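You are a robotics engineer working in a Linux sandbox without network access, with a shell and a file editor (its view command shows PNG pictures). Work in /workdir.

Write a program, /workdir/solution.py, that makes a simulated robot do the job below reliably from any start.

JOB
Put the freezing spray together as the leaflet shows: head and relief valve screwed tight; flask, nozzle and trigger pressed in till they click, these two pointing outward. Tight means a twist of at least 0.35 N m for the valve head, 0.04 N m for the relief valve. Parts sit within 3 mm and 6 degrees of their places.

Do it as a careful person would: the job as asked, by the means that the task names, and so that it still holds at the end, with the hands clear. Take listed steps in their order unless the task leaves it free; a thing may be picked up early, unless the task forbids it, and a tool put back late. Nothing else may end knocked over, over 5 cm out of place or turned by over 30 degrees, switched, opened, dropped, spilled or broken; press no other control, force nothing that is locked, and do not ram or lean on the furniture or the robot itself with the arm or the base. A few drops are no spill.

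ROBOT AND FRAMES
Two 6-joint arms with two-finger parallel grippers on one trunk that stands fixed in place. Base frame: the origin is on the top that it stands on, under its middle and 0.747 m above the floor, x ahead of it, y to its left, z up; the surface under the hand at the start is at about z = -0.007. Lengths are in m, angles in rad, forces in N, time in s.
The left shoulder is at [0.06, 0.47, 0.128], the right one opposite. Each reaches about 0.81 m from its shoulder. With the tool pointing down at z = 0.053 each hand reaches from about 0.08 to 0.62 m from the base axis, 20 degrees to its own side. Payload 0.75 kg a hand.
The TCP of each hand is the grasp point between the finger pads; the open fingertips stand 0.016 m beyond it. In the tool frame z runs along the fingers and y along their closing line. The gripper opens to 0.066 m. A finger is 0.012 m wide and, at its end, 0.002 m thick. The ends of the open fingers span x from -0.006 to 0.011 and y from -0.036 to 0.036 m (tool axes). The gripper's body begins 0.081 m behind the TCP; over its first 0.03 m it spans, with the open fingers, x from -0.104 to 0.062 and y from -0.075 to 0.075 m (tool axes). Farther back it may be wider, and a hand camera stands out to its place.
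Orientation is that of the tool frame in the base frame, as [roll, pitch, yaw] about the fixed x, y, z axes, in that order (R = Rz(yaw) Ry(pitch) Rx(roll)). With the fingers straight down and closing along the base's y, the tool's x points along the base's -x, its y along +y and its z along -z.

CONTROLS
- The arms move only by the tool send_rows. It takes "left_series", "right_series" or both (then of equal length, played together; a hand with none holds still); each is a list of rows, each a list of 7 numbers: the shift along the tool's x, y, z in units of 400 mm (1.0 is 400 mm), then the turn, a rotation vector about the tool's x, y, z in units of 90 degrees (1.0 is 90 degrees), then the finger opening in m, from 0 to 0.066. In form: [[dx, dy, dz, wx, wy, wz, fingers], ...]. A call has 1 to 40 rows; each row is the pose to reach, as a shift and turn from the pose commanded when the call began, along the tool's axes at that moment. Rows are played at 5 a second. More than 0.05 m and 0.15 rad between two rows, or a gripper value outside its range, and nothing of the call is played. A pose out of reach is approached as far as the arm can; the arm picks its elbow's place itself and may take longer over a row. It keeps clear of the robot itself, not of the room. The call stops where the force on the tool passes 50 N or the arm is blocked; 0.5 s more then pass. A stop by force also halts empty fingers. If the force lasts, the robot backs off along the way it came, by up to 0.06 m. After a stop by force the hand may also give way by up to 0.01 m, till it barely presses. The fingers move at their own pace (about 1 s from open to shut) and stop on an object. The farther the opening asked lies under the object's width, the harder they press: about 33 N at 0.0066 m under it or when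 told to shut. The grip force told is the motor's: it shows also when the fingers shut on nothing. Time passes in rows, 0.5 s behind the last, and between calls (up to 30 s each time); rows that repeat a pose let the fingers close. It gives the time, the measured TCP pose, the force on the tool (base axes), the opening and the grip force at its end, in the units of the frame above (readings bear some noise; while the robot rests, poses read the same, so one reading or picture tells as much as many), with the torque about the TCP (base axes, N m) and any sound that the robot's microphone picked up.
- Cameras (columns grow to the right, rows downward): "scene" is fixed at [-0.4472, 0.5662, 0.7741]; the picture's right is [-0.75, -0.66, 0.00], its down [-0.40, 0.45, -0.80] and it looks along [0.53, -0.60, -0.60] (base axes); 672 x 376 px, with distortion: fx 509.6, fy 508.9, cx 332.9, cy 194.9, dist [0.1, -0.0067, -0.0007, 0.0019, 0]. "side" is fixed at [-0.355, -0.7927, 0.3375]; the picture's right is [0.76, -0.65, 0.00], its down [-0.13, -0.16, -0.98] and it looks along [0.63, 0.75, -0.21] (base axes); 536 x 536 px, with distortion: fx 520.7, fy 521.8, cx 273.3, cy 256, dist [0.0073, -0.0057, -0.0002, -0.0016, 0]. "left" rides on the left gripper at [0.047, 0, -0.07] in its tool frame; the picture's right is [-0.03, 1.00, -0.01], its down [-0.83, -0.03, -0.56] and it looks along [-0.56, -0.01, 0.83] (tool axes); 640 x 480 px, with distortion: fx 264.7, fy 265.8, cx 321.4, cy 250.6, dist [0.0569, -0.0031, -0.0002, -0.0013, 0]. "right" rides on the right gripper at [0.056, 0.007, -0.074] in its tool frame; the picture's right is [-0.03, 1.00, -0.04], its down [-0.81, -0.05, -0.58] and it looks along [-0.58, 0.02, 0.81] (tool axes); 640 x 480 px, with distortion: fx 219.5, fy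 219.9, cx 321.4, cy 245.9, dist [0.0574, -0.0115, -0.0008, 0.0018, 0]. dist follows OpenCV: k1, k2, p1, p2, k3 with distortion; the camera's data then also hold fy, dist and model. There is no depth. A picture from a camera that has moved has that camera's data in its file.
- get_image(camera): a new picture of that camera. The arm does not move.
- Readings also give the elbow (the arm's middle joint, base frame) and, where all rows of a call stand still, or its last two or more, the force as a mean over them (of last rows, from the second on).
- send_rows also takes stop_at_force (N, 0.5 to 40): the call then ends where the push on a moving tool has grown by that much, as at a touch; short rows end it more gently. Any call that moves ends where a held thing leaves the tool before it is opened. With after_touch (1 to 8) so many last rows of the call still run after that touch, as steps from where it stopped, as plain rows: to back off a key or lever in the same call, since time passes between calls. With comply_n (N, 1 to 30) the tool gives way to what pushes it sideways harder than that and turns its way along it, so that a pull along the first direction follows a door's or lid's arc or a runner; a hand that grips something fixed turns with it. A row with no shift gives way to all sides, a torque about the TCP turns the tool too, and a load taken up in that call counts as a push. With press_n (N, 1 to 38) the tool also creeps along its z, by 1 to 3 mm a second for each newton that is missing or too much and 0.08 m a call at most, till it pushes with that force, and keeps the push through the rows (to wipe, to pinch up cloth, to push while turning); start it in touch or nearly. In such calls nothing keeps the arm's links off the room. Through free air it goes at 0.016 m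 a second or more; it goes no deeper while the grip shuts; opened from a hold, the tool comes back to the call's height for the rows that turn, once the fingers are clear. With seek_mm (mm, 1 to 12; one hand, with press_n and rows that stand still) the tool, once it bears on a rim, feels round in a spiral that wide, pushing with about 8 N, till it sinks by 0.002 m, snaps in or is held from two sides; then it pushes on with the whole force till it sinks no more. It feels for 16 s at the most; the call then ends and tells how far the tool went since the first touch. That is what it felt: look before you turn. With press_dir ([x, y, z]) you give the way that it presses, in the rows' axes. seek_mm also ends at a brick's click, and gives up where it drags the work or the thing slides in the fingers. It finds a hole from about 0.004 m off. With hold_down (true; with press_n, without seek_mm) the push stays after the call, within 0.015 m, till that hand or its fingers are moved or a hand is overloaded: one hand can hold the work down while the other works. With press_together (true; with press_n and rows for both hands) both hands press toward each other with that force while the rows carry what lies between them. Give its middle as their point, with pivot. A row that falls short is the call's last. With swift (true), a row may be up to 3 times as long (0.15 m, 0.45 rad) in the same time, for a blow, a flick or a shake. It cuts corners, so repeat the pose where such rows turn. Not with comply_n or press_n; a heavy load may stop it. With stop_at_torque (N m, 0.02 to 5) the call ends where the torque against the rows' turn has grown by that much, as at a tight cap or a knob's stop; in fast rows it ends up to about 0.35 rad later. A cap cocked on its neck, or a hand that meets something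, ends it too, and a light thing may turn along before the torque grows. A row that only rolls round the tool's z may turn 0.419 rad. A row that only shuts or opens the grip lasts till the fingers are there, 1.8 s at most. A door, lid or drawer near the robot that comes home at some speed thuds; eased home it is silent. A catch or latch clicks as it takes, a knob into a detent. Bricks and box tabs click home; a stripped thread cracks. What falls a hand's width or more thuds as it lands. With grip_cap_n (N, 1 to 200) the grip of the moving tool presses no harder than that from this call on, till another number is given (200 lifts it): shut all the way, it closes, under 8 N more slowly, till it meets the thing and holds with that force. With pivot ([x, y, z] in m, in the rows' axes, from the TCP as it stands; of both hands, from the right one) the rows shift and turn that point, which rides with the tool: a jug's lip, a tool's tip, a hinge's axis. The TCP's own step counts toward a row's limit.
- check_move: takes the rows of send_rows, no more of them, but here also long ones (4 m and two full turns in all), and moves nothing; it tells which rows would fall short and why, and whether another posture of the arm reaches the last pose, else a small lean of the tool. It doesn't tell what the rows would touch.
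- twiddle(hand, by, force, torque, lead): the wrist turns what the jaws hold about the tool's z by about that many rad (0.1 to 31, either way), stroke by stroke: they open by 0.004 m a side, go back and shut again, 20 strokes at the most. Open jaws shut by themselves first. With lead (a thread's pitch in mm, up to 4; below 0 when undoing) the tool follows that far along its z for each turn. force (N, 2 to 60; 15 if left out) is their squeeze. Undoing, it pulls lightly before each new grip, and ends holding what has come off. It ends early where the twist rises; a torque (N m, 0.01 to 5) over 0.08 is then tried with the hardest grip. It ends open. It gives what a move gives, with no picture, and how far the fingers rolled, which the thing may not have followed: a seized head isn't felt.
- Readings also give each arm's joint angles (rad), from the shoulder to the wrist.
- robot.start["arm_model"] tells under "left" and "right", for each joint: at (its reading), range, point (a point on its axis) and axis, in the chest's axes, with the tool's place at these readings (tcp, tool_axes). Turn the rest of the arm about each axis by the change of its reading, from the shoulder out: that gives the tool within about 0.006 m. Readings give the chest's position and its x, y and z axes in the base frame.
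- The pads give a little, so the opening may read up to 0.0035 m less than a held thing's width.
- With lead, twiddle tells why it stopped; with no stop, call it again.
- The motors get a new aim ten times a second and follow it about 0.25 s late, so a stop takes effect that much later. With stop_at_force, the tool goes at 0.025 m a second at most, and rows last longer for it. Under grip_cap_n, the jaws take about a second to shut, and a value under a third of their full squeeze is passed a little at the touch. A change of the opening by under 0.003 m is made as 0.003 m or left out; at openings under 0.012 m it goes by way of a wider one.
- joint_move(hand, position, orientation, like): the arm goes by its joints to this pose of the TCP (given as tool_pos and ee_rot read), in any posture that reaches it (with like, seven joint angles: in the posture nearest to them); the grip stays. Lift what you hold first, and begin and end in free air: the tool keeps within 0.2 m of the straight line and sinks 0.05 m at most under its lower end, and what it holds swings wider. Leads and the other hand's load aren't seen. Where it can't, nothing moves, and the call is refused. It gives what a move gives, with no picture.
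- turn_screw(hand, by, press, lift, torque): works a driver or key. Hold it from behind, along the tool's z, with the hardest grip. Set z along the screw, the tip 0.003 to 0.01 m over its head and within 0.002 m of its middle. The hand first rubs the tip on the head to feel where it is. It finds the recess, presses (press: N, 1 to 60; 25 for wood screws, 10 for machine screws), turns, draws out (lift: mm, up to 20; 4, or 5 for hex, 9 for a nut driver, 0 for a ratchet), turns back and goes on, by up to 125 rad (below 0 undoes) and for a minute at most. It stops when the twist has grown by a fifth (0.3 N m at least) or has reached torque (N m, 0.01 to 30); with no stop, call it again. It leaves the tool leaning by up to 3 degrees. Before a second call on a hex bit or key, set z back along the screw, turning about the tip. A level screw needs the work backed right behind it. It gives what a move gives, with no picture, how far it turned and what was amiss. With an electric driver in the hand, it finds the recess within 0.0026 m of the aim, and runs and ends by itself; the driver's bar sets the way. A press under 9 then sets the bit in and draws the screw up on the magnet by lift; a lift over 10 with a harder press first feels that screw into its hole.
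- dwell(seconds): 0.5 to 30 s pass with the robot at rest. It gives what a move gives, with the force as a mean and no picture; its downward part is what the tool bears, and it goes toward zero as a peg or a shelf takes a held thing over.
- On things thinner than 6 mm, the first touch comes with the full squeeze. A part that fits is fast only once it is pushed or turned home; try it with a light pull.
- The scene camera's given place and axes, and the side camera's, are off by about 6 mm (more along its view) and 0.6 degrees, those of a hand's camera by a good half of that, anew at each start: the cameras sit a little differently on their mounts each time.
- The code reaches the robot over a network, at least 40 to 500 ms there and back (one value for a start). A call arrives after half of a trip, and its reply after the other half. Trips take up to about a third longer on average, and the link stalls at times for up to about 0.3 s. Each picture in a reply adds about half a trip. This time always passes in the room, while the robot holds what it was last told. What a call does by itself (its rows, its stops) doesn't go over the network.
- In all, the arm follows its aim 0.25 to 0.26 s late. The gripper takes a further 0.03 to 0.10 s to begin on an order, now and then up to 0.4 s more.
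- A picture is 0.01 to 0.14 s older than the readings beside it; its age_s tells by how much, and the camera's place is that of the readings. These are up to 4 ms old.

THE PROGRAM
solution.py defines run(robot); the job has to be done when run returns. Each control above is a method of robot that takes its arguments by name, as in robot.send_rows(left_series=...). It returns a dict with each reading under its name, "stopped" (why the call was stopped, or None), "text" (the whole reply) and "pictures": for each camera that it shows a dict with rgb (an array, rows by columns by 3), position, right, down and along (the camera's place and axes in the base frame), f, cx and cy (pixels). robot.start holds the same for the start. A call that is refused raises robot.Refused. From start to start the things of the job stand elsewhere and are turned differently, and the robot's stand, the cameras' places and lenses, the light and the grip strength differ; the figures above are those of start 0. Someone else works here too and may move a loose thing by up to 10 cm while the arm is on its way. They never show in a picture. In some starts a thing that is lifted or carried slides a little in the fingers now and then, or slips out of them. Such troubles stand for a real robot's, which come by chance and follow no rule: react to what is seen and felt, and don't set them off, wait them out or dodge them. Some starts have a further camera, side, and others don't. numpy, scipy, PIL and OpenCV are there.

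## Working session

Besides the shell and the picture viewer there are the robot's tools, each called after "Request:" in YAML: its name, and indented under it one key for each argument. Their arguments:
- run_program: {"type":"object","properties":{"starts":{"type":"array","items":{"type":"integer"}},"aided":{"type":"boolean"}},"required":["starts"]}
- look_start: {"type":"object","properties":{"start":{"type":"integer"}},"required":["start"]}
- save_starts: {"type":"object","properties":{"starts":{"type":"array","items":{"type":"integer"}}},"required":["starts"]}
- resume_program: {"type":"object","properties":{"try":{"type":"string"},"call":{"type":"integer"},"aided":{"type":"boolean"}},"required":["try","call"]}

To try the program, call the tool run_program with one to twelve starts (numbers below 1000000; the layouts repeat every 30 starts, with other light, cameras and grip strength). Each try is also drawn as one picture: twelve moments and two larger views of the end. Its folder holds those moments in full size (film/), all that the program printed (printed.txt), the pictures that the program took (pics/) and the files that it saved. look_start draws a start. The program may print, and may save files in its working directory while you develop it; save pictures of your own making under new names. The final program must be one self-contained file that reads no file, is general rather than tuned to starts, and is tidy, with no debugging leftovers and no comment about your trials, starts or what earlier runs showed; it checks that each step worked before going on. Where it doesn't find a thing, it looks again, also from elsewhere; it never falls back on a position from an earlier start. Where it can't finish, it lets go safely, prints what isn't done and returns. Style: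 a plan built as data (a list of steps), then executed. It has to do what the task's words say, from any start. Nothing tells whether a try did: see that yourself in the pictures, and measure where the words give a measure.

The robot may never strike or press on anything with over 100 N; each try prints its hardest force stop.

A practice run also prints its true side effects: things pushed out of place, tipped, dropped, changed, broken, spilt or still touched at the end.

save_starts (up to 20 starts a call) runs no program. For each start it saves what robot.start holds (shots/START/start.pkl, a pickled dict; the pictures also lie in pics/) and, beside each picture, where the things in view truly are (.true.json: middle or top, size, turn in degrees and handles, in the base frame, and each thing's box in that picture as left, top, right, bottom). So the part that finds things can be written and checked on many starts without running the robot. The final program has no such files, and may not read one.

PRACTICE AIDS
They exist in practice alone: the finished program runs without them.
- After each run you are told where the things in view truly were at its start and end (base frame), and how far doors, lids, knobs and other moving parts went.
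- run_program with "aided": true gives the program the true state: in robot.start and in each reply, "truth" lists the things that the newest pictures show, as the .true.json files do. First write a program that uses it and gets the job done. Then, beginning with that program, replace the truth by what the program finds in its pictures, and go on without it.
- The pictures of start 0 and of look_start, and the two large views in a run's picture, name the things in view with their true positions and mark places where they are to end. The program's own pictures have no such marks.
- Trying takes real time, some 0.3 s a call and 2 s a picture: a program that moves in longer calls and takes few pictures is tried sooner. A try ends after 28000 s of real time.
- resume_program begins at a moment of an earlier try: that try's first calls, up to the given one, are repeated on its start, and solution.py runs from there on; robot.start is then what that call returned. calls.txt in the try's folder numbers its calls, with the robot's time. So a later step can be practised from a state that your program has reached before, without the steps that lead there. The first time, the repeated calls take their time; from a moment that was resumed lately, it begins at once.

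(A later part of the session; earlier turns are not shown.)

```bash
cd /workdir && cat lib/h_arm.py && cat lib/c_shapes.py
```

```text
# ---------------------------------------------------------------- the arms

class Setback(Exception):
    """A step did not go as planned."""


TIPS = np.array([3, 0, 16.8]) * MM
FINE, FAIR, ROUGH = spread([0.5, 0.5, 1.5], 0.8), spread([0.9, 0.9, 1.5], 1), spread([2, 2, 3], 1.5)
WIDE_OPEN = 0.066


class Arm:
    """Moves a hand to true poses, aiming past each joint's sag and friction."""

    FRICTION = np.array([2.4, 13, 6, 2, 2.8, 2]) * 1e-3
    SCATTER = np.array([1.2, 2.5, 4, 0.8, 2.2, 1.2]) * 1e-3
    STIFFNESS = np.array([200, 290, 450, 60, 60, 20])
    REACH = 0.59
    RAIL = np.linspace([0, -55, -100], [0, 55, -100], 7) * MM

    def __init__(self, job, side):
        self.job, self.side = job, side
        self.tool = job.world.tools[side]
        self.aim, self.fingers = self.tool.joints, WIDE_OPEN
        self.bias, self.stand = np.zeros(6), None
        self.sign = np.sign(self.tool.shoulder[1])
        self.inward = -self.sign * np.pi / 2

    @property
    def pose(self):
        return self.tool.pose

    def reading(self, name):
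        return np.array(self.job.reply[f"{self.side}_{name}"])

    def station(self, x, y, z):
        """The hand looking down and inward, with y counted toward its own side."""
        return frame([x, self.sign * y, z], pointing(self.inward))

    def swing(self, pose):
        """How far the hand is turned from facing inward, the way round that the wrist can."""
        ahead = bearing(apply(pose, -0.2 * Z) - self.tool.shoulder)
        return wrap(ahead - self.inward) + wrap(bearing(pose[:3, 1]) - np.pi / 2 - ahead)

    def closing_along(self, line):
        """The less swung of the two yaws at which the fingers close along a line."""
        return self.inward + wrap(2 * (bearing(line) - self.inward) + np.pi) / 2

    def within_reach(self, pose):
        """The pose, drawn toward the shoulder if the arm would be stretched there."""
        wrist = apply(pose, -0.2 * Z) - self.tool.shoulder
        excess = norm(wrist[:2]) - np.sqrt(max(self.REACH ** 2 - wrist[2] ** 2, 0))
        return shifted(pose, -max(excess, 0) * unit(wrist * [1, 1, 0]))

    def as_read(self, pose):
        """Where the robot takes the hand to be at a true pose, as it keeps clear of itself."""
        return self.tool.linkage.forward(self.joints_for(pose))[0]

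    def strain(self, pose):
        """How ill a pose suits the arm: swung round, leaning, stretched or close to the shoulder."""
        if self.tool.joints_for(pose) is None:
            return np.inf
        rail = apply(self.as_read(pose), self.RAIL) - self.tool.shoulder
        cramped = (0.146 - norm(rail[:, :2]).min()) / 0.002
        stretched = (norm(apply(pose, -0.24 * Z) - self.tool.shoulder) - 0.57) / 0.006
        return (self.swing(pose) ** 2 / 2 + norm(pose[:2, 2] / 0.25) ** 2
                + max(cramped, stretched, 0) ** 2)

    def joints_for(self, goal):
        joints = self.tool.joints_for(goal)
        if joints is None:
            raise Setback(f"the {self.side} arm does not reach")
        return joints

    def aim_for(self, joints, change, force=0.0):
        """The aim that leaves the joints here after a change, pressing down with a force."""
        lift = self.tool.linkage.forward(joints)[1][2]
        lever = abs(lift[1])
        sag = np.array([0, 0.06 * lever - 0.006, 0.016 * lever, 0, 0, 0]) + self.bias
        friction = self.FRICTION + np.array([0, 0.018 * (lever - 0.3), 0, 0, 0, 0])
        sense = np.sign(change) * (abs(change) > 0.0005)
        return joints - sag + sense * friction - lift * force / self.STIFFNESS

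    def send(self, aims, **options):
        """Play joint aims as rows."""
        for first in range(0, len(aims), 40):
            back = inverse(self.tool.linkage.forward(self.aim)[0])
            steps = [back @ self.tool.linkage.forward(aim)[0] for aim in aims[first:first + 40]]
            rows = [np.r_[s[:3, 3] / 0.4, rotvec(s[:3, :3]) / (np.pi / 2), self.fingers].tolist()
                    for s in steps]
            reply = self.job.call("send_rows", **{self.side + "_series": rows}, **options)
            self.aim = aims[first + len(rows) - 1]
            if reply["stopped"]:
                self.job.anchor()  # a stop makes both arms forget their aims
                raise Setback(reply["stopped"])
            if "out of reach" in reply["text"]:
                self.job.anchor(self)

    def anchor(self, joints=None):
        """Give the arm an absolute aim where it stands, so that later rows start from a known one."""
        joints = self.tool.joints if joints is None else joints
        aim = self.aim_for(joints, joints - self.tool.joints)
        pose = self.tool.linkage.forward(aim)[0]
        self.job.call("joint_move", hand=self.side, position=pose[:3, 3].tolist(),
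                      orientation=Rotation.from_matrix(pose[:3, :3]).as_euler("xyz").tolist(),
                      like=np.insert(aim, 2, 0).tolist())
        self.aim = aim

    def change_posture(self, goal):
        """Go to a goal by the joints; only short stages take the wrist through its stretch."""
        *stages, last = np.linspace(self.tool.joints, self.joints_for(goal), 15)[1:]
        for joints in stages:
            with suppress(Setback):
                self.anchor(joints)
        self.anchor(last)

    def move(self, *goals, step=0.033):
        """Go through the goals along straight lines."""
        aims, pose, joints = [], self.pose, self.tool.joints
        for goal in map(self.within_reach, goals):
            way = twist_between(pose, goal)
            count = int(max(norm(way[:3]) / step, norm(way[3:]) / 0.11)) + 1
            for i in range(count):
                before, joints = joints, self.joints_for(nudged(pose, way * (i + 1) / count))
                aims.append(self.aim_for(joints, (joints - before) * count))
            pose = goal
        self.send(aims + aims[-1:] * 2)

    def correction(self, goal, lever, leeway):
        """A small joint change toward the goal by as few joints as will do, and the miss."""
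        reach, weights = self.pose[:3, :3] @ lever, 1 / leeway[:, None]
        miss = (weights * carried(twist_between(self.pose, goal)[:, None], reach))[:, 0]
        slopes = weights * carried(self.tool.jacobian, reach)
        options = []
        for moving in product((0, 1), repeat=6):
            used = slopes * moving
            change = np.linalg.lstsq(used, miss, rcond=1e-3)[0]
            options.append((norm(used @ change - miss) ** 2 + np.sum((used * self.SCATTER) ** 2) / 2,
                            change))
        return min(options, key=lambda option: option[0])[1], norm(miss)

    def settle(self, goal, lever=TIPS, leeway=FINE):
        """Ease the hand onto a goal, minding most the point at this lever in the tool's axes."""
        if self.correction(goal, lever, spread(6, 2))[1] > 1:
            self.move(goal, step=0.02)
        for _ in range(8):
            change, miss = self.correction(goal, lever, leeway)
            if miss < 1.2 or not change.any():
                return
            joints = self.tool.joints + change
            self.send([self.aim_for(joints, change)] * 2)
            self.bias = np.clip(self.bias + 0.3 * (self.tool.joints - joints), -0.012, 0.012)

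    def creep(self, goal, force=0.0):
        joints = self.joints_for(goal)
        self.send([self.aim_for(joints, joints - self.tool.joints, force)] * 2)

    def bear(self, force):
        """Press down where the hand stands, or over where it has taken its stand."""
        joints, ways = self.tool.joints, np.linalg.pinv(self.tool.jacobian, 1e-2)
        if self.stand is not None:
            joints = self.stand + ways[:, 2] * (self.tool.jacobian[2] @ (joints - self.stand))
        self.send([self.aim_for(joints, -0.005 * ways[:, 2], force)] * 3)

    def grip(self, opening, **options):
        """Set the fingers, and let the arm stop pressing."""
        self.fingers = float(np.clip(opening, 0, WIDE_OPEN))
        self.send([self.aim_for(self.tool.joints, np.zeros(6))] * 4, **options)

    def roll(self, angle, opening, **options):
        """Set the fingers, then turn the last joint alone, clockwise as seen from the wrist."""
        lead = [self.aim] * (0 if opening == self.fingers else 2)
        sense = np.sign(self.tool.jacobian[3:, 5] @ self.pose[:3, 2]) * np.eye(6)[5]
        shares = np.linspace(0, angle, int(abs(angle) / 0.33) + 2)[1:]
        self.fingers = opening
        self.send(lead + [self.aim + sense * share for share in (*shares, angle)], **options)

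    def view(self):
        data = self.job.robot.get_image(camera=self.side)["pictures"][self.side]
        return View(self.job.world.cameras[self.side], self.job.reply, data)


# ---------------------------------------------------------------- the things (mm)
# Each has its origin at the foot of its axis. Solids called "rough" only hide and hinder.

PEG_OFFSET, PIN, RIM = 16.9, 9.5, 127
RESTS = {"ring": (-74.7, -31, 15.9), "valve": (-5, -35, 8), "tube": (-50.3, 40, 11.85),
         "nozzle": (55.3, -35.1, 30), "trigger": (55.3, 40, 58)}


def peg(colour, x):
    return Lathe(colour, [(0, 36.5), (6.35, 36.5), (6.35, 39.2), (3.35, 39.2), (3.35, 47.3),
                          (1.9, 48.75), (0, 48.75)], (x, 0, 0))


SHAPES = {
    "foot": Shape(
        Lathe("black", [(0, 0), (49.45, 0), (49.45, 4.6), (30.6, 8), (30.6, 25.9), (24.2, 25.9),
                        (24.2, 8), (0, 8)], creases=(4, 5))),
    "flask": Shape(
        Lathe("mirror", [(0, 0), (22.4, 0), (23.9, 2.3), (23.9, 102), (0, 104)]),
        Lathe("steel", [(0, 103.5), (23.9, 103.5), (22.8, 104.9), (16.85, 104.9),
                        (16.85, 125.2), (14.2, 127), (13, 127), (11.8, 125.8), (11.8, 105),
                        (0, 105)], creases=(7,))),
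    "sleeve": Shape(
        Lathe("blue", [(24.6, 0), (27.65, 0), (27.65, 75), (24.6, 75)], creases=(2, 3),
              hollow=True)),
    "ring": Shape(
        Lathe("orange", [(17.45, 0), (23.3, 0), (23.3, 4.5), (17.45, 4.5)], hollow=True)),
    "tube": Shape(
        Lathe("brass", [(0, 0), (3, 0), (3, 92.7), (15.1, 92.7), (15.1, 95.2), (6.4, 95.2),
                        (6.4, 105), (0, 105)], creases=(6,))),
    "head": Shape(
        Lathe("black", [(0, 0), (25.5, 0), (25.8, 36.5), (0, 36.5)], creases=(2,)),
        peg("brass", PEG_OFFSET), peg("red", -PEG_OFFSET),
        Lathe("steel", [(0, 36.5), (2.9, 36.5), (2.9, 43.1), (1.9, 44.1), (0, 44.1)])),
    "valve": Shape(
        Lathe("rough", [(0, 0), (6.45, 0), (6.45, 12.8), (8.8, 12.8), (8.8, 26.9), (0, 26.9)]),
        rod("green", 7.4, 27.2, 30.8)),
    "nozzle": Shape(
        rod("brass", 6.8, 0, 20.8), rod("brass", 2.7, 19.8, 30.4),
        Lathe("brass", [(0, 2), (2.7, 2), (2.7, 48.1), (4.7, 48.1), (4.7, 56.8), (1.5, 64.3),
                        (0, 64.3)], (0, 0, 32.4), X)),
    "trigger": Shape(
        rod("red", 6.9, 0, 22),
        prism("red", [(2, 13.7), (20.2, 13.7), (20.9, 21.2), (2, 21.2)], 11.3),
        prism("red", [(17.2, 13.7), (20.9, 21.2), (25.9, 15.5), (38.5, -50), (33.7, -50)], 11.3)),
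    "stand": Shape(
        box("white", (-110, 110), (-65, 65), (0, 8)),
        rod("white", 15.9, 7, 104.3, (-50.3, 40, 0)),
        rod("white", 6, 7, 30, (55.3, -35.1, 0)), rod("white", 6, 7, 58, (55.3, 40, 0)),
        box("white", (92.7, 98.2), (-43.2, -27), (7, 59.8)),
        *(box("white", (x - 3.8, x + 3.8), (-56.8, -7.6), (7, 15.9)) for x in (-86.8, -62.6))),
}
OVAL_RINGS = [Shape(*SHAPES["ring"].solids, stretch=(1 + 0.8 * share, 1 - share, 1))
              for share in (0.1, 0.15, 0.2, 0.25)]

# The stretch by which a part is taken once it has fallen over: its middle, its line, its width.
SIDE_HOLDS = {"flask": ((0, 0, 80), Z, 47.8), "sleeve": ((0, 0, 55), Z, 55.3),
              "tube": ((0, 0, 101.5), Z, 12.8), "head": ((0, 0, 22), Z, 51.2),
              "valve": ((0, 0, 22), Z, 17), "nozzle": ((39, 0, 32.4), X, 5.4),
              "trigger": ((27.6, 0, -11), rot(-13 * DEG * Y) @ Z, 6.8)}

TRUNK_SHAPE = Shape(rod("rough", 52, 0, 45), rod("rough", 45, 0, 64), rod("rough", 34, 0, 105),
                    *(rod("rough", 17, 90 + 40 * i, 130 + 40 * i, (-4 - 16 * i, 0, 0))
                      for i in range(6)))
SHOULDER_SHAPE = Shape(rod("rough", 70, -128, 0))

FINGER_SECTIONS = [((-1.3, 8.6), (-0.1, 1.55), 16.8), ((-16.2, 16.6), (4.05, 20), -24),
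                   ((-26, 28), (6.5, 25), -49), ((-26, 29), (7, 30), -85)]


@lru_cache(maxsize=None)
def gripper_shape(opening):
    """The hand in its tool frame, at an opening in mm."""
    fingers = [Block(colour, [(x, side * (y + opening / 2), z)
                              for xs, ys, z in FINGER_SECTIONS[i:i + 2] for x in xs for y in ys])
               for side in (-1, 1) for i, colour in enumerate(("black", "rough", "rough"))]
    rail = [box("rough", xs, (-75, 75), (-92, -68)) for xs in ((-26, 0), (0, 26))]
    housing = [box("rough", (-106, 26), ys, (-138, -98)) for ys in ((-24, 0), (0, 24))]
    camera = box("rough", (66, 70), (-15, 15), (-90, -60))
    return Shape(*fingers, *rail, *housing, camera)
```

```bash
cd /workdir && ls runs | tail -12; cat w/ed.py; cat w/x5.py; grep -n -i "heard" runs/092*239*/log.txt | cut -c1-260 | head -30
```

```text
089_start197
090_start197
091_start197
092_start212
092_start213
092_start214
092_start216
092_start219
092_start229
092_start234
092_start238
092_start239
def ed(p,*pairs):
    p='/workdir/'+p; s=open(p).read()
    for a,b in zip(pairs[::2],pairs[1::2]):
        assert s.count(a)==1,(s.count(a),a)
        s=s.replace(a,b)
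    open(p,'w').write(s)
def meth(p,name,new):
    """replace a whole method"""
    import re
    p='/workdir/'+p; s=open(p).read(); assert s.count(f'    def {name}(')==1,name
    i=s.index(f'    def {name}('); m=re.compile(r'\n\n+(?=    [d@#]|[^ \n])').search(s,i); j=m.start()+1 if m else len(s)
    open(p,'w').write(s[:i]+new.strip('\n')+'\n'+s[j:] if new else s[:i]+s[j+1:])

def drop(j,n,lo,hi):
    """dev only: let a part fall, to practise the recovery"""
    arm=j.worker; t=j.things[n]; rng=np.random.default_rng(int(abs(j.robot.start['left_tool_pos'][0])*1e7+abs(j.robot.start['right_tool_pos'][2])*1e5))
    if not t.parent or t.crosswise or not lo<=rng.random()<hi: return
    try:
        j.pick(arm,n); arm.move(shifted(arm.pose,(.09 if n=='tube' else .02)*Z),step=.02)
        j.travel(arm,shifted(arm.pose,[rng.uniform(-.02,.06),rng.uniform(-.04,.04),0])); arm.grip(WIDE_OPEN)
    except Setback as s: say(n,s)
    t.parent=None; j.recover(); print('dropped',n,TRUTH[NAMES[n]]['tilt'])
def _ins(n,lo,hi): PLAN.insert([i for i,s in enumerate(PLAN) if s[-1]==n][-1],('drop',drop,n,lo,hi))
_ins('valve',0,.3); _ins('trigger',.3,.7); _ins('nozzle',.5,1)
118:  97 t157.1  {left: 3} [134.4 -17.8 127.5] F [0.1, 0.5, 24.4] T [-0.26, 0.21, -0.06] op32.9 g32.9 heard: snap
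676:  442 t620.4  {left: 3} [156.7  -8.9  71. ] F [-1.0, 3.7, 13.6] T [-0.46, -0.08, -0.11] op51.2 g32.4 heard: pop
1937:  1118 t1532.6  {right: 2, grip_cap_n: 200} [143.9 -13.4 136. ] F [-0.5, -5.0, 8.7] T [0.09, 0.1, 0.22] op49.3 g32.3 heard: snap
2036:  1186 t1628.0  {right: 8, grip_cap_n: 24} [145.3 -14.8 180.4] F [0.2, -0.2, 3.4] T [-0.11, -0.03, 0.04] op16.1 g19.0 heard: pop
2543:  1471 t2013.8  {right: 3} [152.4 -12.1 194.7] F [0.4, 16.4, 32.8] T [-0.29, 0.14, 0.0] op12.7 g33.2 heard: snap
```

```bash
cd /workdir; cat w/rr.py; cat w/rf.py
```

```text
import glob,re,sys
for p in sorted(sum([glob.glob(f'runs/{a}*/log.txt') for a in sys.argv[1:]],[])):
    t=open(p).read()
    if 'bulge' not in t: continue
    k=re.findall(r'seat_ring call \d+ real \d+ k (\S+)',t)
    o=[];cur=None
    for l in t.split('\n'):
        m=re.match(r'bulge (\S+) \((\S+), (\S+),',l)
        if m:
            if cur is None: cur=[0,0,0,0]; o.append(cur)
            cur[0]+=float(m[1]); cur[1]=m[2]; cur[2]+=1; cur[3]=m[3]
        elif l.startswith('turn head'): cur=None
    print(p.split('/')[1].replace('_start','/'),k[:1],*[f'{c[1]}@{c[3]}' for c in o])
# ring centre offset in the flask's frame, averaged over each phase after seat_ring
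import glob,re,sys,pickle,numpy as np
def vec(T):
    t,f,h=T['seal ring'],T['spray flask'],T['valve head']
    o=np.array(h['centre'][:2])*.62+.38*(np.array(f['centre'][:2]))
    e=(t['centre'][:2]-o)*1000
    return complex(*e)*np.exp(-1j*np.radians(f['yaw']))
for p in sorted(sum([glob.glob(f'runs/{a}*') for a in sys.argv[1:]],[])):
    t=open(p+'/log.txt').read(); B=re.findall(r'^bulge (\S+)',t,re.M); M=[re.search(k+r' call (\d+)',t) for k in('screw valve','face','mount trigger','snug','finish')]
    if not M[0] or not B: continue
    L=pickle.load(open(p+'/log.pkl','rb')); T={}; S=[]
    for x in L: T.update({k['name']:k for k in x.get('truth',[])}); S.append(dict(T))
    N=[int(m[1]) for m in M if m]+[len(S)]; N=[N[0]-7]+N; V=[np.mean(list({vec(s) for s in S[a:b]})) for a,b in zip(N,N[1:])]
    print(p[-3:],'+'.join(B[-3:]),*[f'{abs(v):.1f}@{np.degrees(np.angle(v)):.0f}' for v in V],'all',f'{abs(np.mean(V)):.1f}')
```

```bash
cd /workdir && sed -n 655,690p runs/092_start239/log.txt | cut -c1-220; echo ....; sed -n 2020,2040p runs/092_start239/log.txt | cut -c1-220; grep -c "heard: pop" runs/0[789]*/log.txt | grep -v ":0"
```

```text
  428 t605.8  {right: 34} [145.  -14.9 193.6] F [1.8, 1.9, -1.6] T [-0.14, 0.04, 0.03] op66.0 g0.1
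    fit 429r foot sup0.90 seen0.29 len200 m1.1 [-1.1  0.2  1.3  0.1  0.2 -0. ]
    fit 429r sleeve sup0.79 seen0.27 len131 m1.2 [ 0.2 -0.1  0.2  0.2  0.3  0. ]
    fit 429r head sup0.94 seen0.98 len464 m0.7 [ 0.2  0.3 -0.3  0.   0.2  0.5]
  430 t607.7  {right: 3} [145.2 -14.5 173. ] F [1.8, 16.4, 6.2] T [-0.36, -0.05, -0.07] op66.0 g0.0
  431 t608.7  {right: 2} [145.1 -14.6 172.9] F [1.9, 12.9, 3.9] T [-0.06, -0.1, 0.01] op66.0 g0.1
  432 t609.7  {right: 2} [143.8 -16.3 172.8] F [0.5, 6.7, -3.5] T [0.33, -0.17, -0.05] op66.0 g0.2
  433 t610.7  {right: 2} [144.8 -14.5 173.5] F [3.4, 15.0, 0.5] T [-0.29, 0.22, 0.02] op66.0 g0.1
    fit 434r foot sup0.88 seen0.28 len205 m0.5 [-0.2  0.1  0.6 -0.   0.  -0. ]
    fit 434r sleeve sup0.73 seen0.29 len158 m0.7 [ 0.1 -0.1 -0.   0.1  0.1  0. ]
    fit 434r head sup0.92 seen0.98 len524 m0.6 [-0.   0.1 -0.2  0.1  0.1  0.1]
  435 t613.0  {right: 6} [144.3 -14.8 144.3] F [2.1, 3.9, 8.0] T [-0.31, 0.2, 0.0] op66.0 g0.1
    fit 436r foot sup0.88 seen0.27 len216 m0.5 [-0.3  0.2  0.5  0.1  0.   0. ]
    fit 436r sleeve sup0.82 seen0.30 len199 m0.4 [ 0.1 -0.  -0.3  0.1  0.1  0. ]
    fit 436r head sup0.91 seen0.99 len659 m0.5 [-0.1  0.2  0.  -0.  -0.1  0.1]
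  437 t614.6  {right: 2} [144.5 -13.8 143.2] F [-0.8, 0.3, 4.4] T [-0.2, -0.08, -0.03] op66.0 g0.1
  438 t615.6  {right: 2} [144.2 -14.1 141.3] F [0.0, -3.4, 2.5] T [0.23, -0.04, 0.01] op66.0 g0.1
  439 t616.6  {right: 2} [144.2 -14.1 141.3] F [-0.4, 1.4, 5.5] T [-0.04, 0.04, 0.03] op66.0 g0.1
  440 t617.6  {right: 2} [143.3 -14.4 139.8] F [-0.8, -5.0, -0.2] T [0.34, -0.18, -0.01] op66.0 g0.0
  441 t619.2  {right: 4, grip_cap_n: 200} [143.6 -14.  137.4] F [0.7, 0.9, -0.9] T [0.01, 0.06, -0.01] op50.2 g32.9
turn head 0: -1 hold 8 head[ 0.   0.  -0.7]y169t0 <foot [0.141, -0.011, 0.004] y179.0 t0 z[-0.009, 0.016]>
  442 t620.4  {left: 3} [156.7  -8.9  71. ] F [-1.0, 3.7, 13.6] T [-0.46, -0.08, -0.11] op51.2 g32.4 heard: pop
  443 t621.6  {right: 3} [143.5 -13.7 137. ] F [1.9, 11.4, 20.6] T [-0.61, -0.13, -0.02] op50.2 g33.4
  444 t623.0  {right: 4, grip_cap_n: 200} [143.7 -14.7 137.2] F [1.6, 9.6, 20.3] T [-0.36, 0.03, -0.16] op50.2 g33.1
turn head -38: -16 hold 11 head[0.  0.  0.3]y-154t0 <foot [0.14, -0.011, 0.002] y179.0 t0 z[-0.011, 0.015]>
  445 t624.2  {right: 3, grip_cap_n: 200} [143.7 -13.8 137. ] F [3.0, 11.0, 20.1] T [-0.39, -0.18, 0.31] op50.2 g33.0
turn head 30: 31 hold 10 head[0.  0.  0.3]y-178t0 <foot [0.14, -0.011, 0.002] y179.0 t0 z[-0.011, 0.015]>
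  446 t625.2  {right: 2, grip_cap_n: 200} [143.7 -13.9 137.1] F [-0.6, -10.1, 9.0] T [0.49, -0.06, 0.23] op50.2 g32.9
turn head 2: 23 hold 9 head[0.  0.  0.3]y-179t0 <foot [0.14, -0.011, 0.002] y179.0 t0 z[-0.011, 0.015]>
  447 t626.2  {right: 2, grip_cap_n: 200} [143.7 -13.8 137.1] F [-0.2, -9.9, 9.4] T [0.4, -0.01, 0.25] op50.2 g32.6
turn head 2: 25 hold 10 head[0.  0.  0.3]y-180t0 <foot [0.14, -0.011, 0.002] y179.0 t0 z[-0.011, 0.015]>
  448 t627.2  {right: 2, grip_cap_n: 200} [143.7 -13.8 137.1] F [-1.7, -8.8, 10.3] T [0.5, -0.01, 0.26] op50.2 g33.3
turn head 2: 26 hold 10 head[0.  0.  0.3]y179t0 <foot [0.14, -0.011, 0.002] y179.0 t0 z[-0.011, 0.015]>
  449 t628.2  {right: 2, grip_cap_n: 200} [143.7 -13.8 137.1] F [-1.3, -8.2, 10.3] T [0.4, 0.04, 0.2] op50.2 g33.1
turn head 2: 20 hold 11 head[0.  0.  0.3]y178t0 <foot [0.141, -0.011, 0.002] y179.0 t0 z[-0.011, 0.015]>
  450 t629.2  {right: 2, grip_cap_n: 200} [143.8 -13.9 137.1] F [-1.3, -7.4, 10.3] T [0.35, -0.18, 0.25] op50.2 g32.8
....
sink left -2.9 False
  1178 t1614.5  {right: 4} [150.  -12.8 175.3] F [-0.1, 2.1, -2.4] T [0.32, -0.2, -0.01] op32.5 g0.0
    fit 1179r foot sup0.80 seen0.33 len243 m0.3 [ 0.2 -0.1 -0.7  0.  -0.   0. ]
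    fit 1179r sleeve sup0.82 seen0.36 len183 m0.8 [-0.2 -0.1  0.1  0.3 -0.2  0. ]
    fit 1179r head sup0.92 seen0.66 len342 m2.3 [ 0.3  0.7 -2.2 -0.4  0.2 -0.1]
    fit 1179r valve sup0.89 seen1.00 len100 m0.4 [-0.2  0.2 -0.8 -0.2 -0.  -0. ]
  1180 t1616.7  {right: 3} [145.1 -14.8 177.1] F [3.4, 21.2, 3.7] T [0.18, -0.14, 0.03] op32.5 g0.2
  1181 t1619.5  {right: 8, grip_cap_n: 24} [145.  -15.1 177.7] F [2.2, 6.3, -1.8] T [0.31, 0.07, 0.05] op16.4 g18.7
turn valve 90: 5 hold 8 valve[-0.9  1.1  3. ]y27t1 <foot [0.142, -0.011, 0.004] y163.0 t1 z[-0.01, 0.017]>
  1182 t1622.3  {right: 8, grip_cap_n: 200} [144.5 -15.4 177.5] F [1.1, 4.7, -4.1] T [0.34, -0.09, -0.03] op32.2 g0.0
    fit 1183r foot sup0.79 seen0.33 len227 m0.5 [-0.2  0.1  0.8  0.1 -0.  -0. ]
    fit 1183r sleeve sup0.83 seen0.39 len197 m1.4 [-0.2 -0.1 -0.4  0.3 -0.4  0.1]
    fit 1183r head sup0.95 seen0.64 len321 m2.1 [ 1.   0.5 -0.9 -0.3  0.5 -0.6]
    fit 1183r valve sup0.87 seen1.00 len95 m0.6 [ 0.1 -0.   0.3  0.   0.3  0. ]
  1184 t1624.2  {right: 2} [145.6 -12.8 177.5] F [0.7, 1.3, -1.2] T [0.28, 0.07, -0.07] op32.2 g0.0
  1185 t1625.2  {right: 2} [145.3 -14.1 177.5] F [-1.4, -3.2, -3.7] T [0.3, -0.17, 0.02] op32.2 g0.0
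  1186 t1628.0  {right: 8, grip_cap_n: 24} [145.3 -14.8 180.4] F [0.2, -0.2, 3.4] T [-0.11, -0.03, 0.04] op16.1 g19.0 heard: pop
turn valve 90: 4 hold 12 valve[0. 0. 3.]y19t0 <foot [0.142, -0.011, 0.005] y162.0 t0 z[-0.008, 0.018]>
  1187 t1630.4  {right: 8, grip_cap_n: 200} [145.1 -14.7 180.8] F [2.1, 9.4, 4.6] T [-0.06, 0.12, -0.06] op32.2 g0.1
    fit 1188r foot sup0.85 seen0.33 len228 m0.8 [ 0.2 -0.4  1.6 -0.  -0.1  0. ]
    fit 1188r sleeve sup0.80 seen0.33 len156 m0.8 [ 0.  -0.3  0.5  0.1  0.2 -0. ]
runs/078_start131/log.txt:1
runs/092_start239/log.txt:2
```

```bash
cd /workdir && cat lib/d_pictures.py | head -90; cat w/rb.py; cat w/rs.py; ls runs/092_start238/pics | head -5; du -sh runs; ls runs | wc -l
```

```text
# ---------------------------------------------------------------- pictures

def ramp(value, low, high):
    return np.clip((value - low) / (high - low), 0, 1)


def likeness(colour, rgb):
    """How well pixels fit a named colour, from 0 to 1."""
    r, g, b = np.moveaxis(np.log(rgb + 8), -1, 0)
    light = ramp(rgb.max(-1), 35, 70)
    return {
        "black": lambda: ramp(rgb.max(-1), 125, 85),
        "blue": lambda: ramp(b - r, 0.3, 0.55),
        "red": lambda: ramp(r - g, 0.3, 0.55),
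        "orange": lambda: ramp(r - g, 0.18, 0.33) * ramp(r - b, 0.4, 0.65),
        "green": lambda: ramp(g - r, 0.15, 0.35),
        "brass": lambda: ramp(g - b, 0.15, 0.36) * ramp(r - g, 0.55, 0.38),
        "steel": lambda: light,
        "mirror": lambda: light,
        "white": lambda: light,
    }[colour]()


def remap(image, pixels):
    flat = pixels.reshape(len(pixels), -1, 2).astype(np.float32)
    found = cv2.remap(image, flat, None, cv2.INTER_LINEAR, borderMode=cv2.BORDER_REPLICATE)
    return found.reshape(pixels.shape[:-1] + image.shape[2:])


class Picture:
    """One camera picture with its lens and the pose that the robot states for it."""

    def __init__(self, data, cast=1.0):
        self.rgb = cv2.GaussianBlur(np.divide(data["rgb"], cast, dtype=np.float32), (0, 0), 0.7)
        self.size = np.array(self.rgb.shape[1::-1])
        axes = np.array([data["right"], data["down"], data["along"]]).T
        self.stated = frame(data["position"], Rotation.from_matrix(axes).as_matrix())
        self.focal = np.array([data["f"], data.get("fy", data["f"])])
        self.centre = np.array([data["cx"], data["cy"]])
        self.dist = data.get("dist", np.zeros(5))

    def project(self, points):
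        """Pixels of points given in the camera's frame."""
        k1, k2, p1, p2, k3 = self.dist
        x, y = np.moveaxis(points[..., :2] / np.maximum(points[..., 2:], 1e-4), -1, 0)
        r2 = np.minimum(x * x + y * y, 3.5)
        radial = 1 + r2 * (k1 + r2 * (k2 + r2 * k3))
        xy, xx, yy = (np.clip(v, -3.5, 3.5) for v in (x * y, x * x, y * y))
        bent = np.stack([x * radial + 2 * p1 * xy + p2 * (r2 + 2 * xx),
                         y * radial + 2 * p2 * xy + p1 * (r2 + 2 * yy)], -1)
        return bent * self.focal + self.centre

    def contains(self, pixels, margin=4):
        return np.all((pixels > margin) & (pixels < self.size - 1 - margin), axis=-1)

    @cached_property
    def edges(self):
        """How clear an edge each pixel lies on, for each of eight directions."""
        gx, gy = (cv2.transform(cv2.Sobel(self.rgb, -1, i, 1 - i, scale=1 / 8), np.eye(3) - 0.13)
                  for i in (1, 0))
        xx, xy, yy = (np.einsum("ijk,ijk->ij", u, v) for u, v in ((gx, gx), (gx, gy), (gy, gy)))
        angle = np.arange(8, dtype=np.float32)[:, None, None] * (np.pi / 4)
        slope = np.sqrt(abs((xx + yy) / 2 + (xx - yy) / 2 * np.cos(angle) + xy * np.sin(angle)))
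        slope = np.maximum(slope - 1.5 * np.roll(slope, 4, 0), 0)
        return (255 * slope ** 2 / (slope ** 2 + 9)).astype(np.uint8)

    @lru_cache(maxsize=8)
    def edge_maps(self, colour):
        """The edges beside this colour with their directions stacked, in ever halved sizes."""
        near = cv2.dilate(likeness(colour, self.rgb), np.ones((5, 5)))
        maps = [np.vstack(self.edges * near).astype(np.uint8)]
        for _ in range(4):
            maps.append(cv2.pyrDown(cv2.dilate(maps[-1], np.ones((3, 3))) // 2 + maps[-1] // 2))
        return maps

    def edge_offsets(self, pixels, normals, reach):
        """How far along each normal the nearest clear edge lies, and its strength."""
        along = np.arange(-reach - 1, reach + 1.01, 0.5)
        across = normals[:, ::-1] * [1, -1]
        grid = (pixels[:, None, None] + normals[:, None, None] * along[:, None, None]
                + across[:, None, None] * np.array([-1.2, 0, 1.2])[:, None])
        profile = remap(self.rgb, grid).mean(2)
        change = profile[:, 2:] - profile[:, :-2]
        slope = norm(change - 0.4 * change.mean(-1, keepdims=True))
        left, mid, right = slope[:, :-2], slope[:, 1:-1], slope[:, 2:]
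        merit = mid * (mid >= left) * (mid > right) * np.exp(-(along[2:-2] / reach) ** 2)
        best = merit.argmax(1)
        left, mid, right, merit = (v[np.arange(len(best)), best] for v in (left, mid, right, merit))
# gather the ring views: picture, camera, head pose, truth
import glob,re,sys,pickle,os,numpy as np,cv2
G={'__name__':'builtins'}
for f in sorted(glob.glob('/workdir/lib/*.py')): exec(compile(open(f).read(),f,'exec'),G)
def views(p):
    t=open(p+'/log.txt').read(); L=pickle.load(open(p+'/log.pkl','rb')); FI=pickle.load(open(p+'/fits.pkl','rb'))
    F={c:sorted(glob.glob(f'{p}/pics/*_{c}.png'),key=lambda f:int(os.path.basename(f).split('_')[0])) for c in('left','right','scene','side')}; T={}; S=[]
    for r in L:
        T.update({k['name']:k for k in r.get('truth',[])}); S.append(dict(T))
        for c,q in r.get('pictures',{}).items(): q['file']=F[c].pop(0) if F[c] else None
    out=[]; rnd=0; n=None
    for l in t.split('\n'):
        m=re.match(r'    fit (\d+)\w head',l)
        if m: n=int(m[1])
        if l.startswith('turn head 0'): rnd+=1
        m=re.match(r'bulge (\S+) \((\S+), (\S+),',l)
        if m:
            f=next(f for f in FI if f['n']==n and f['bodies'][0][0]=='head')
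            out.append(dict(run=p[-3:],rnd=rnd,fit=f,pic=L[n]['pictures'][f['side']],bulge=float(m[1]),off=float(m[2]),dir=float(m[3]),truth=S[n]))
    return out
if __name__=='__main__':
    V=sum([views(p) for p in sorted(sum([glob.glob(f'/workdir/runs/{a}*') for a in sys.argv[1:]],[])) if 'bulge' in open(p+'/log.txt').read() and '238' not in p],[])
    pickle.dump(V,open('/workdir/w/ringviews.pkl','wb')); print(len(V))
import sys; sys.path.insert(0,'/workdir/w')
from rb import *; globals().update({k:v for k,v in G.items() if not k.startswith('__')})
import rt
V=pickle.load(open('/workdir/w/ringviews.pkl','rb')); RAD=np.arange(19,34,.25); ANG=np.arange(-76,77,2)
R={}
for v in V:
    f=v['fit']; P=Picture(dict(v['pic'],rgb=cv2.imread(v['pic']['file'])[...,::-1]),f['cast']); _,H,k=f['bodies'][0]; k=k*MM if k>.1 else k
    az=bearing(f['camera'][:3,3]-H[:3,3]); v['az']=az; v['k']=k
    band=np.array([[rot((az+a*DEG)*Z)@[r,0,-3]*k+H[:3,3] for r in RAD] for a in ANG]); v['strip']=remap(P.rgb,P.project(apply(inverse(f['camera']),band)))
    v['cam']=(f['camera'][:3,3]-H[:3,3])/k; del v['fit']
    p=os.path.dirname(os.path.dirname(v['pic']['file']))
    if p not in R: R[p]=rt.rounds(p)
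    r=R[p][v['rnd']-1]; v['true']=np.mean([x[2] for x in r if x[0]==2][-4:]+[x[2] for x in r if x[0]==99][:2])
pickle.dump(V,open('/workdir/w/ringstrips.pkl','wb'))
S=sorted([v for v in V if abs(wrap(v['az']-v['dir']*DEG))<35*DEG and (v['run']!='234' or v['rnd']<3)],key=lambda v:v['true']); print(len(S)); S=[S[int(i)] for i in np.linspace(0,len(S)*.85,40)]
T=[]
for v in S:
    im=cv2.resize((255*(v['strip'].transpose(1,0,2)[...,::-1].clip(0,255)/255)**.7).astype(np.uint8),(256,90)); cv2.putText(im,f"{v['run']} {v['true']:.1f} b{v['bulge']}",(2,14),0,.45,(0,255,255),1); T.append(im)
cv2.imwrite('/workdir/w/a.png',np.vstack([np.hstack(T[i:i+5]) for i in range(0,40,5)]))
000_left.json
000_left.png
000_right.json
000_right.png
000_scene.json
5.7G	runs
167
```

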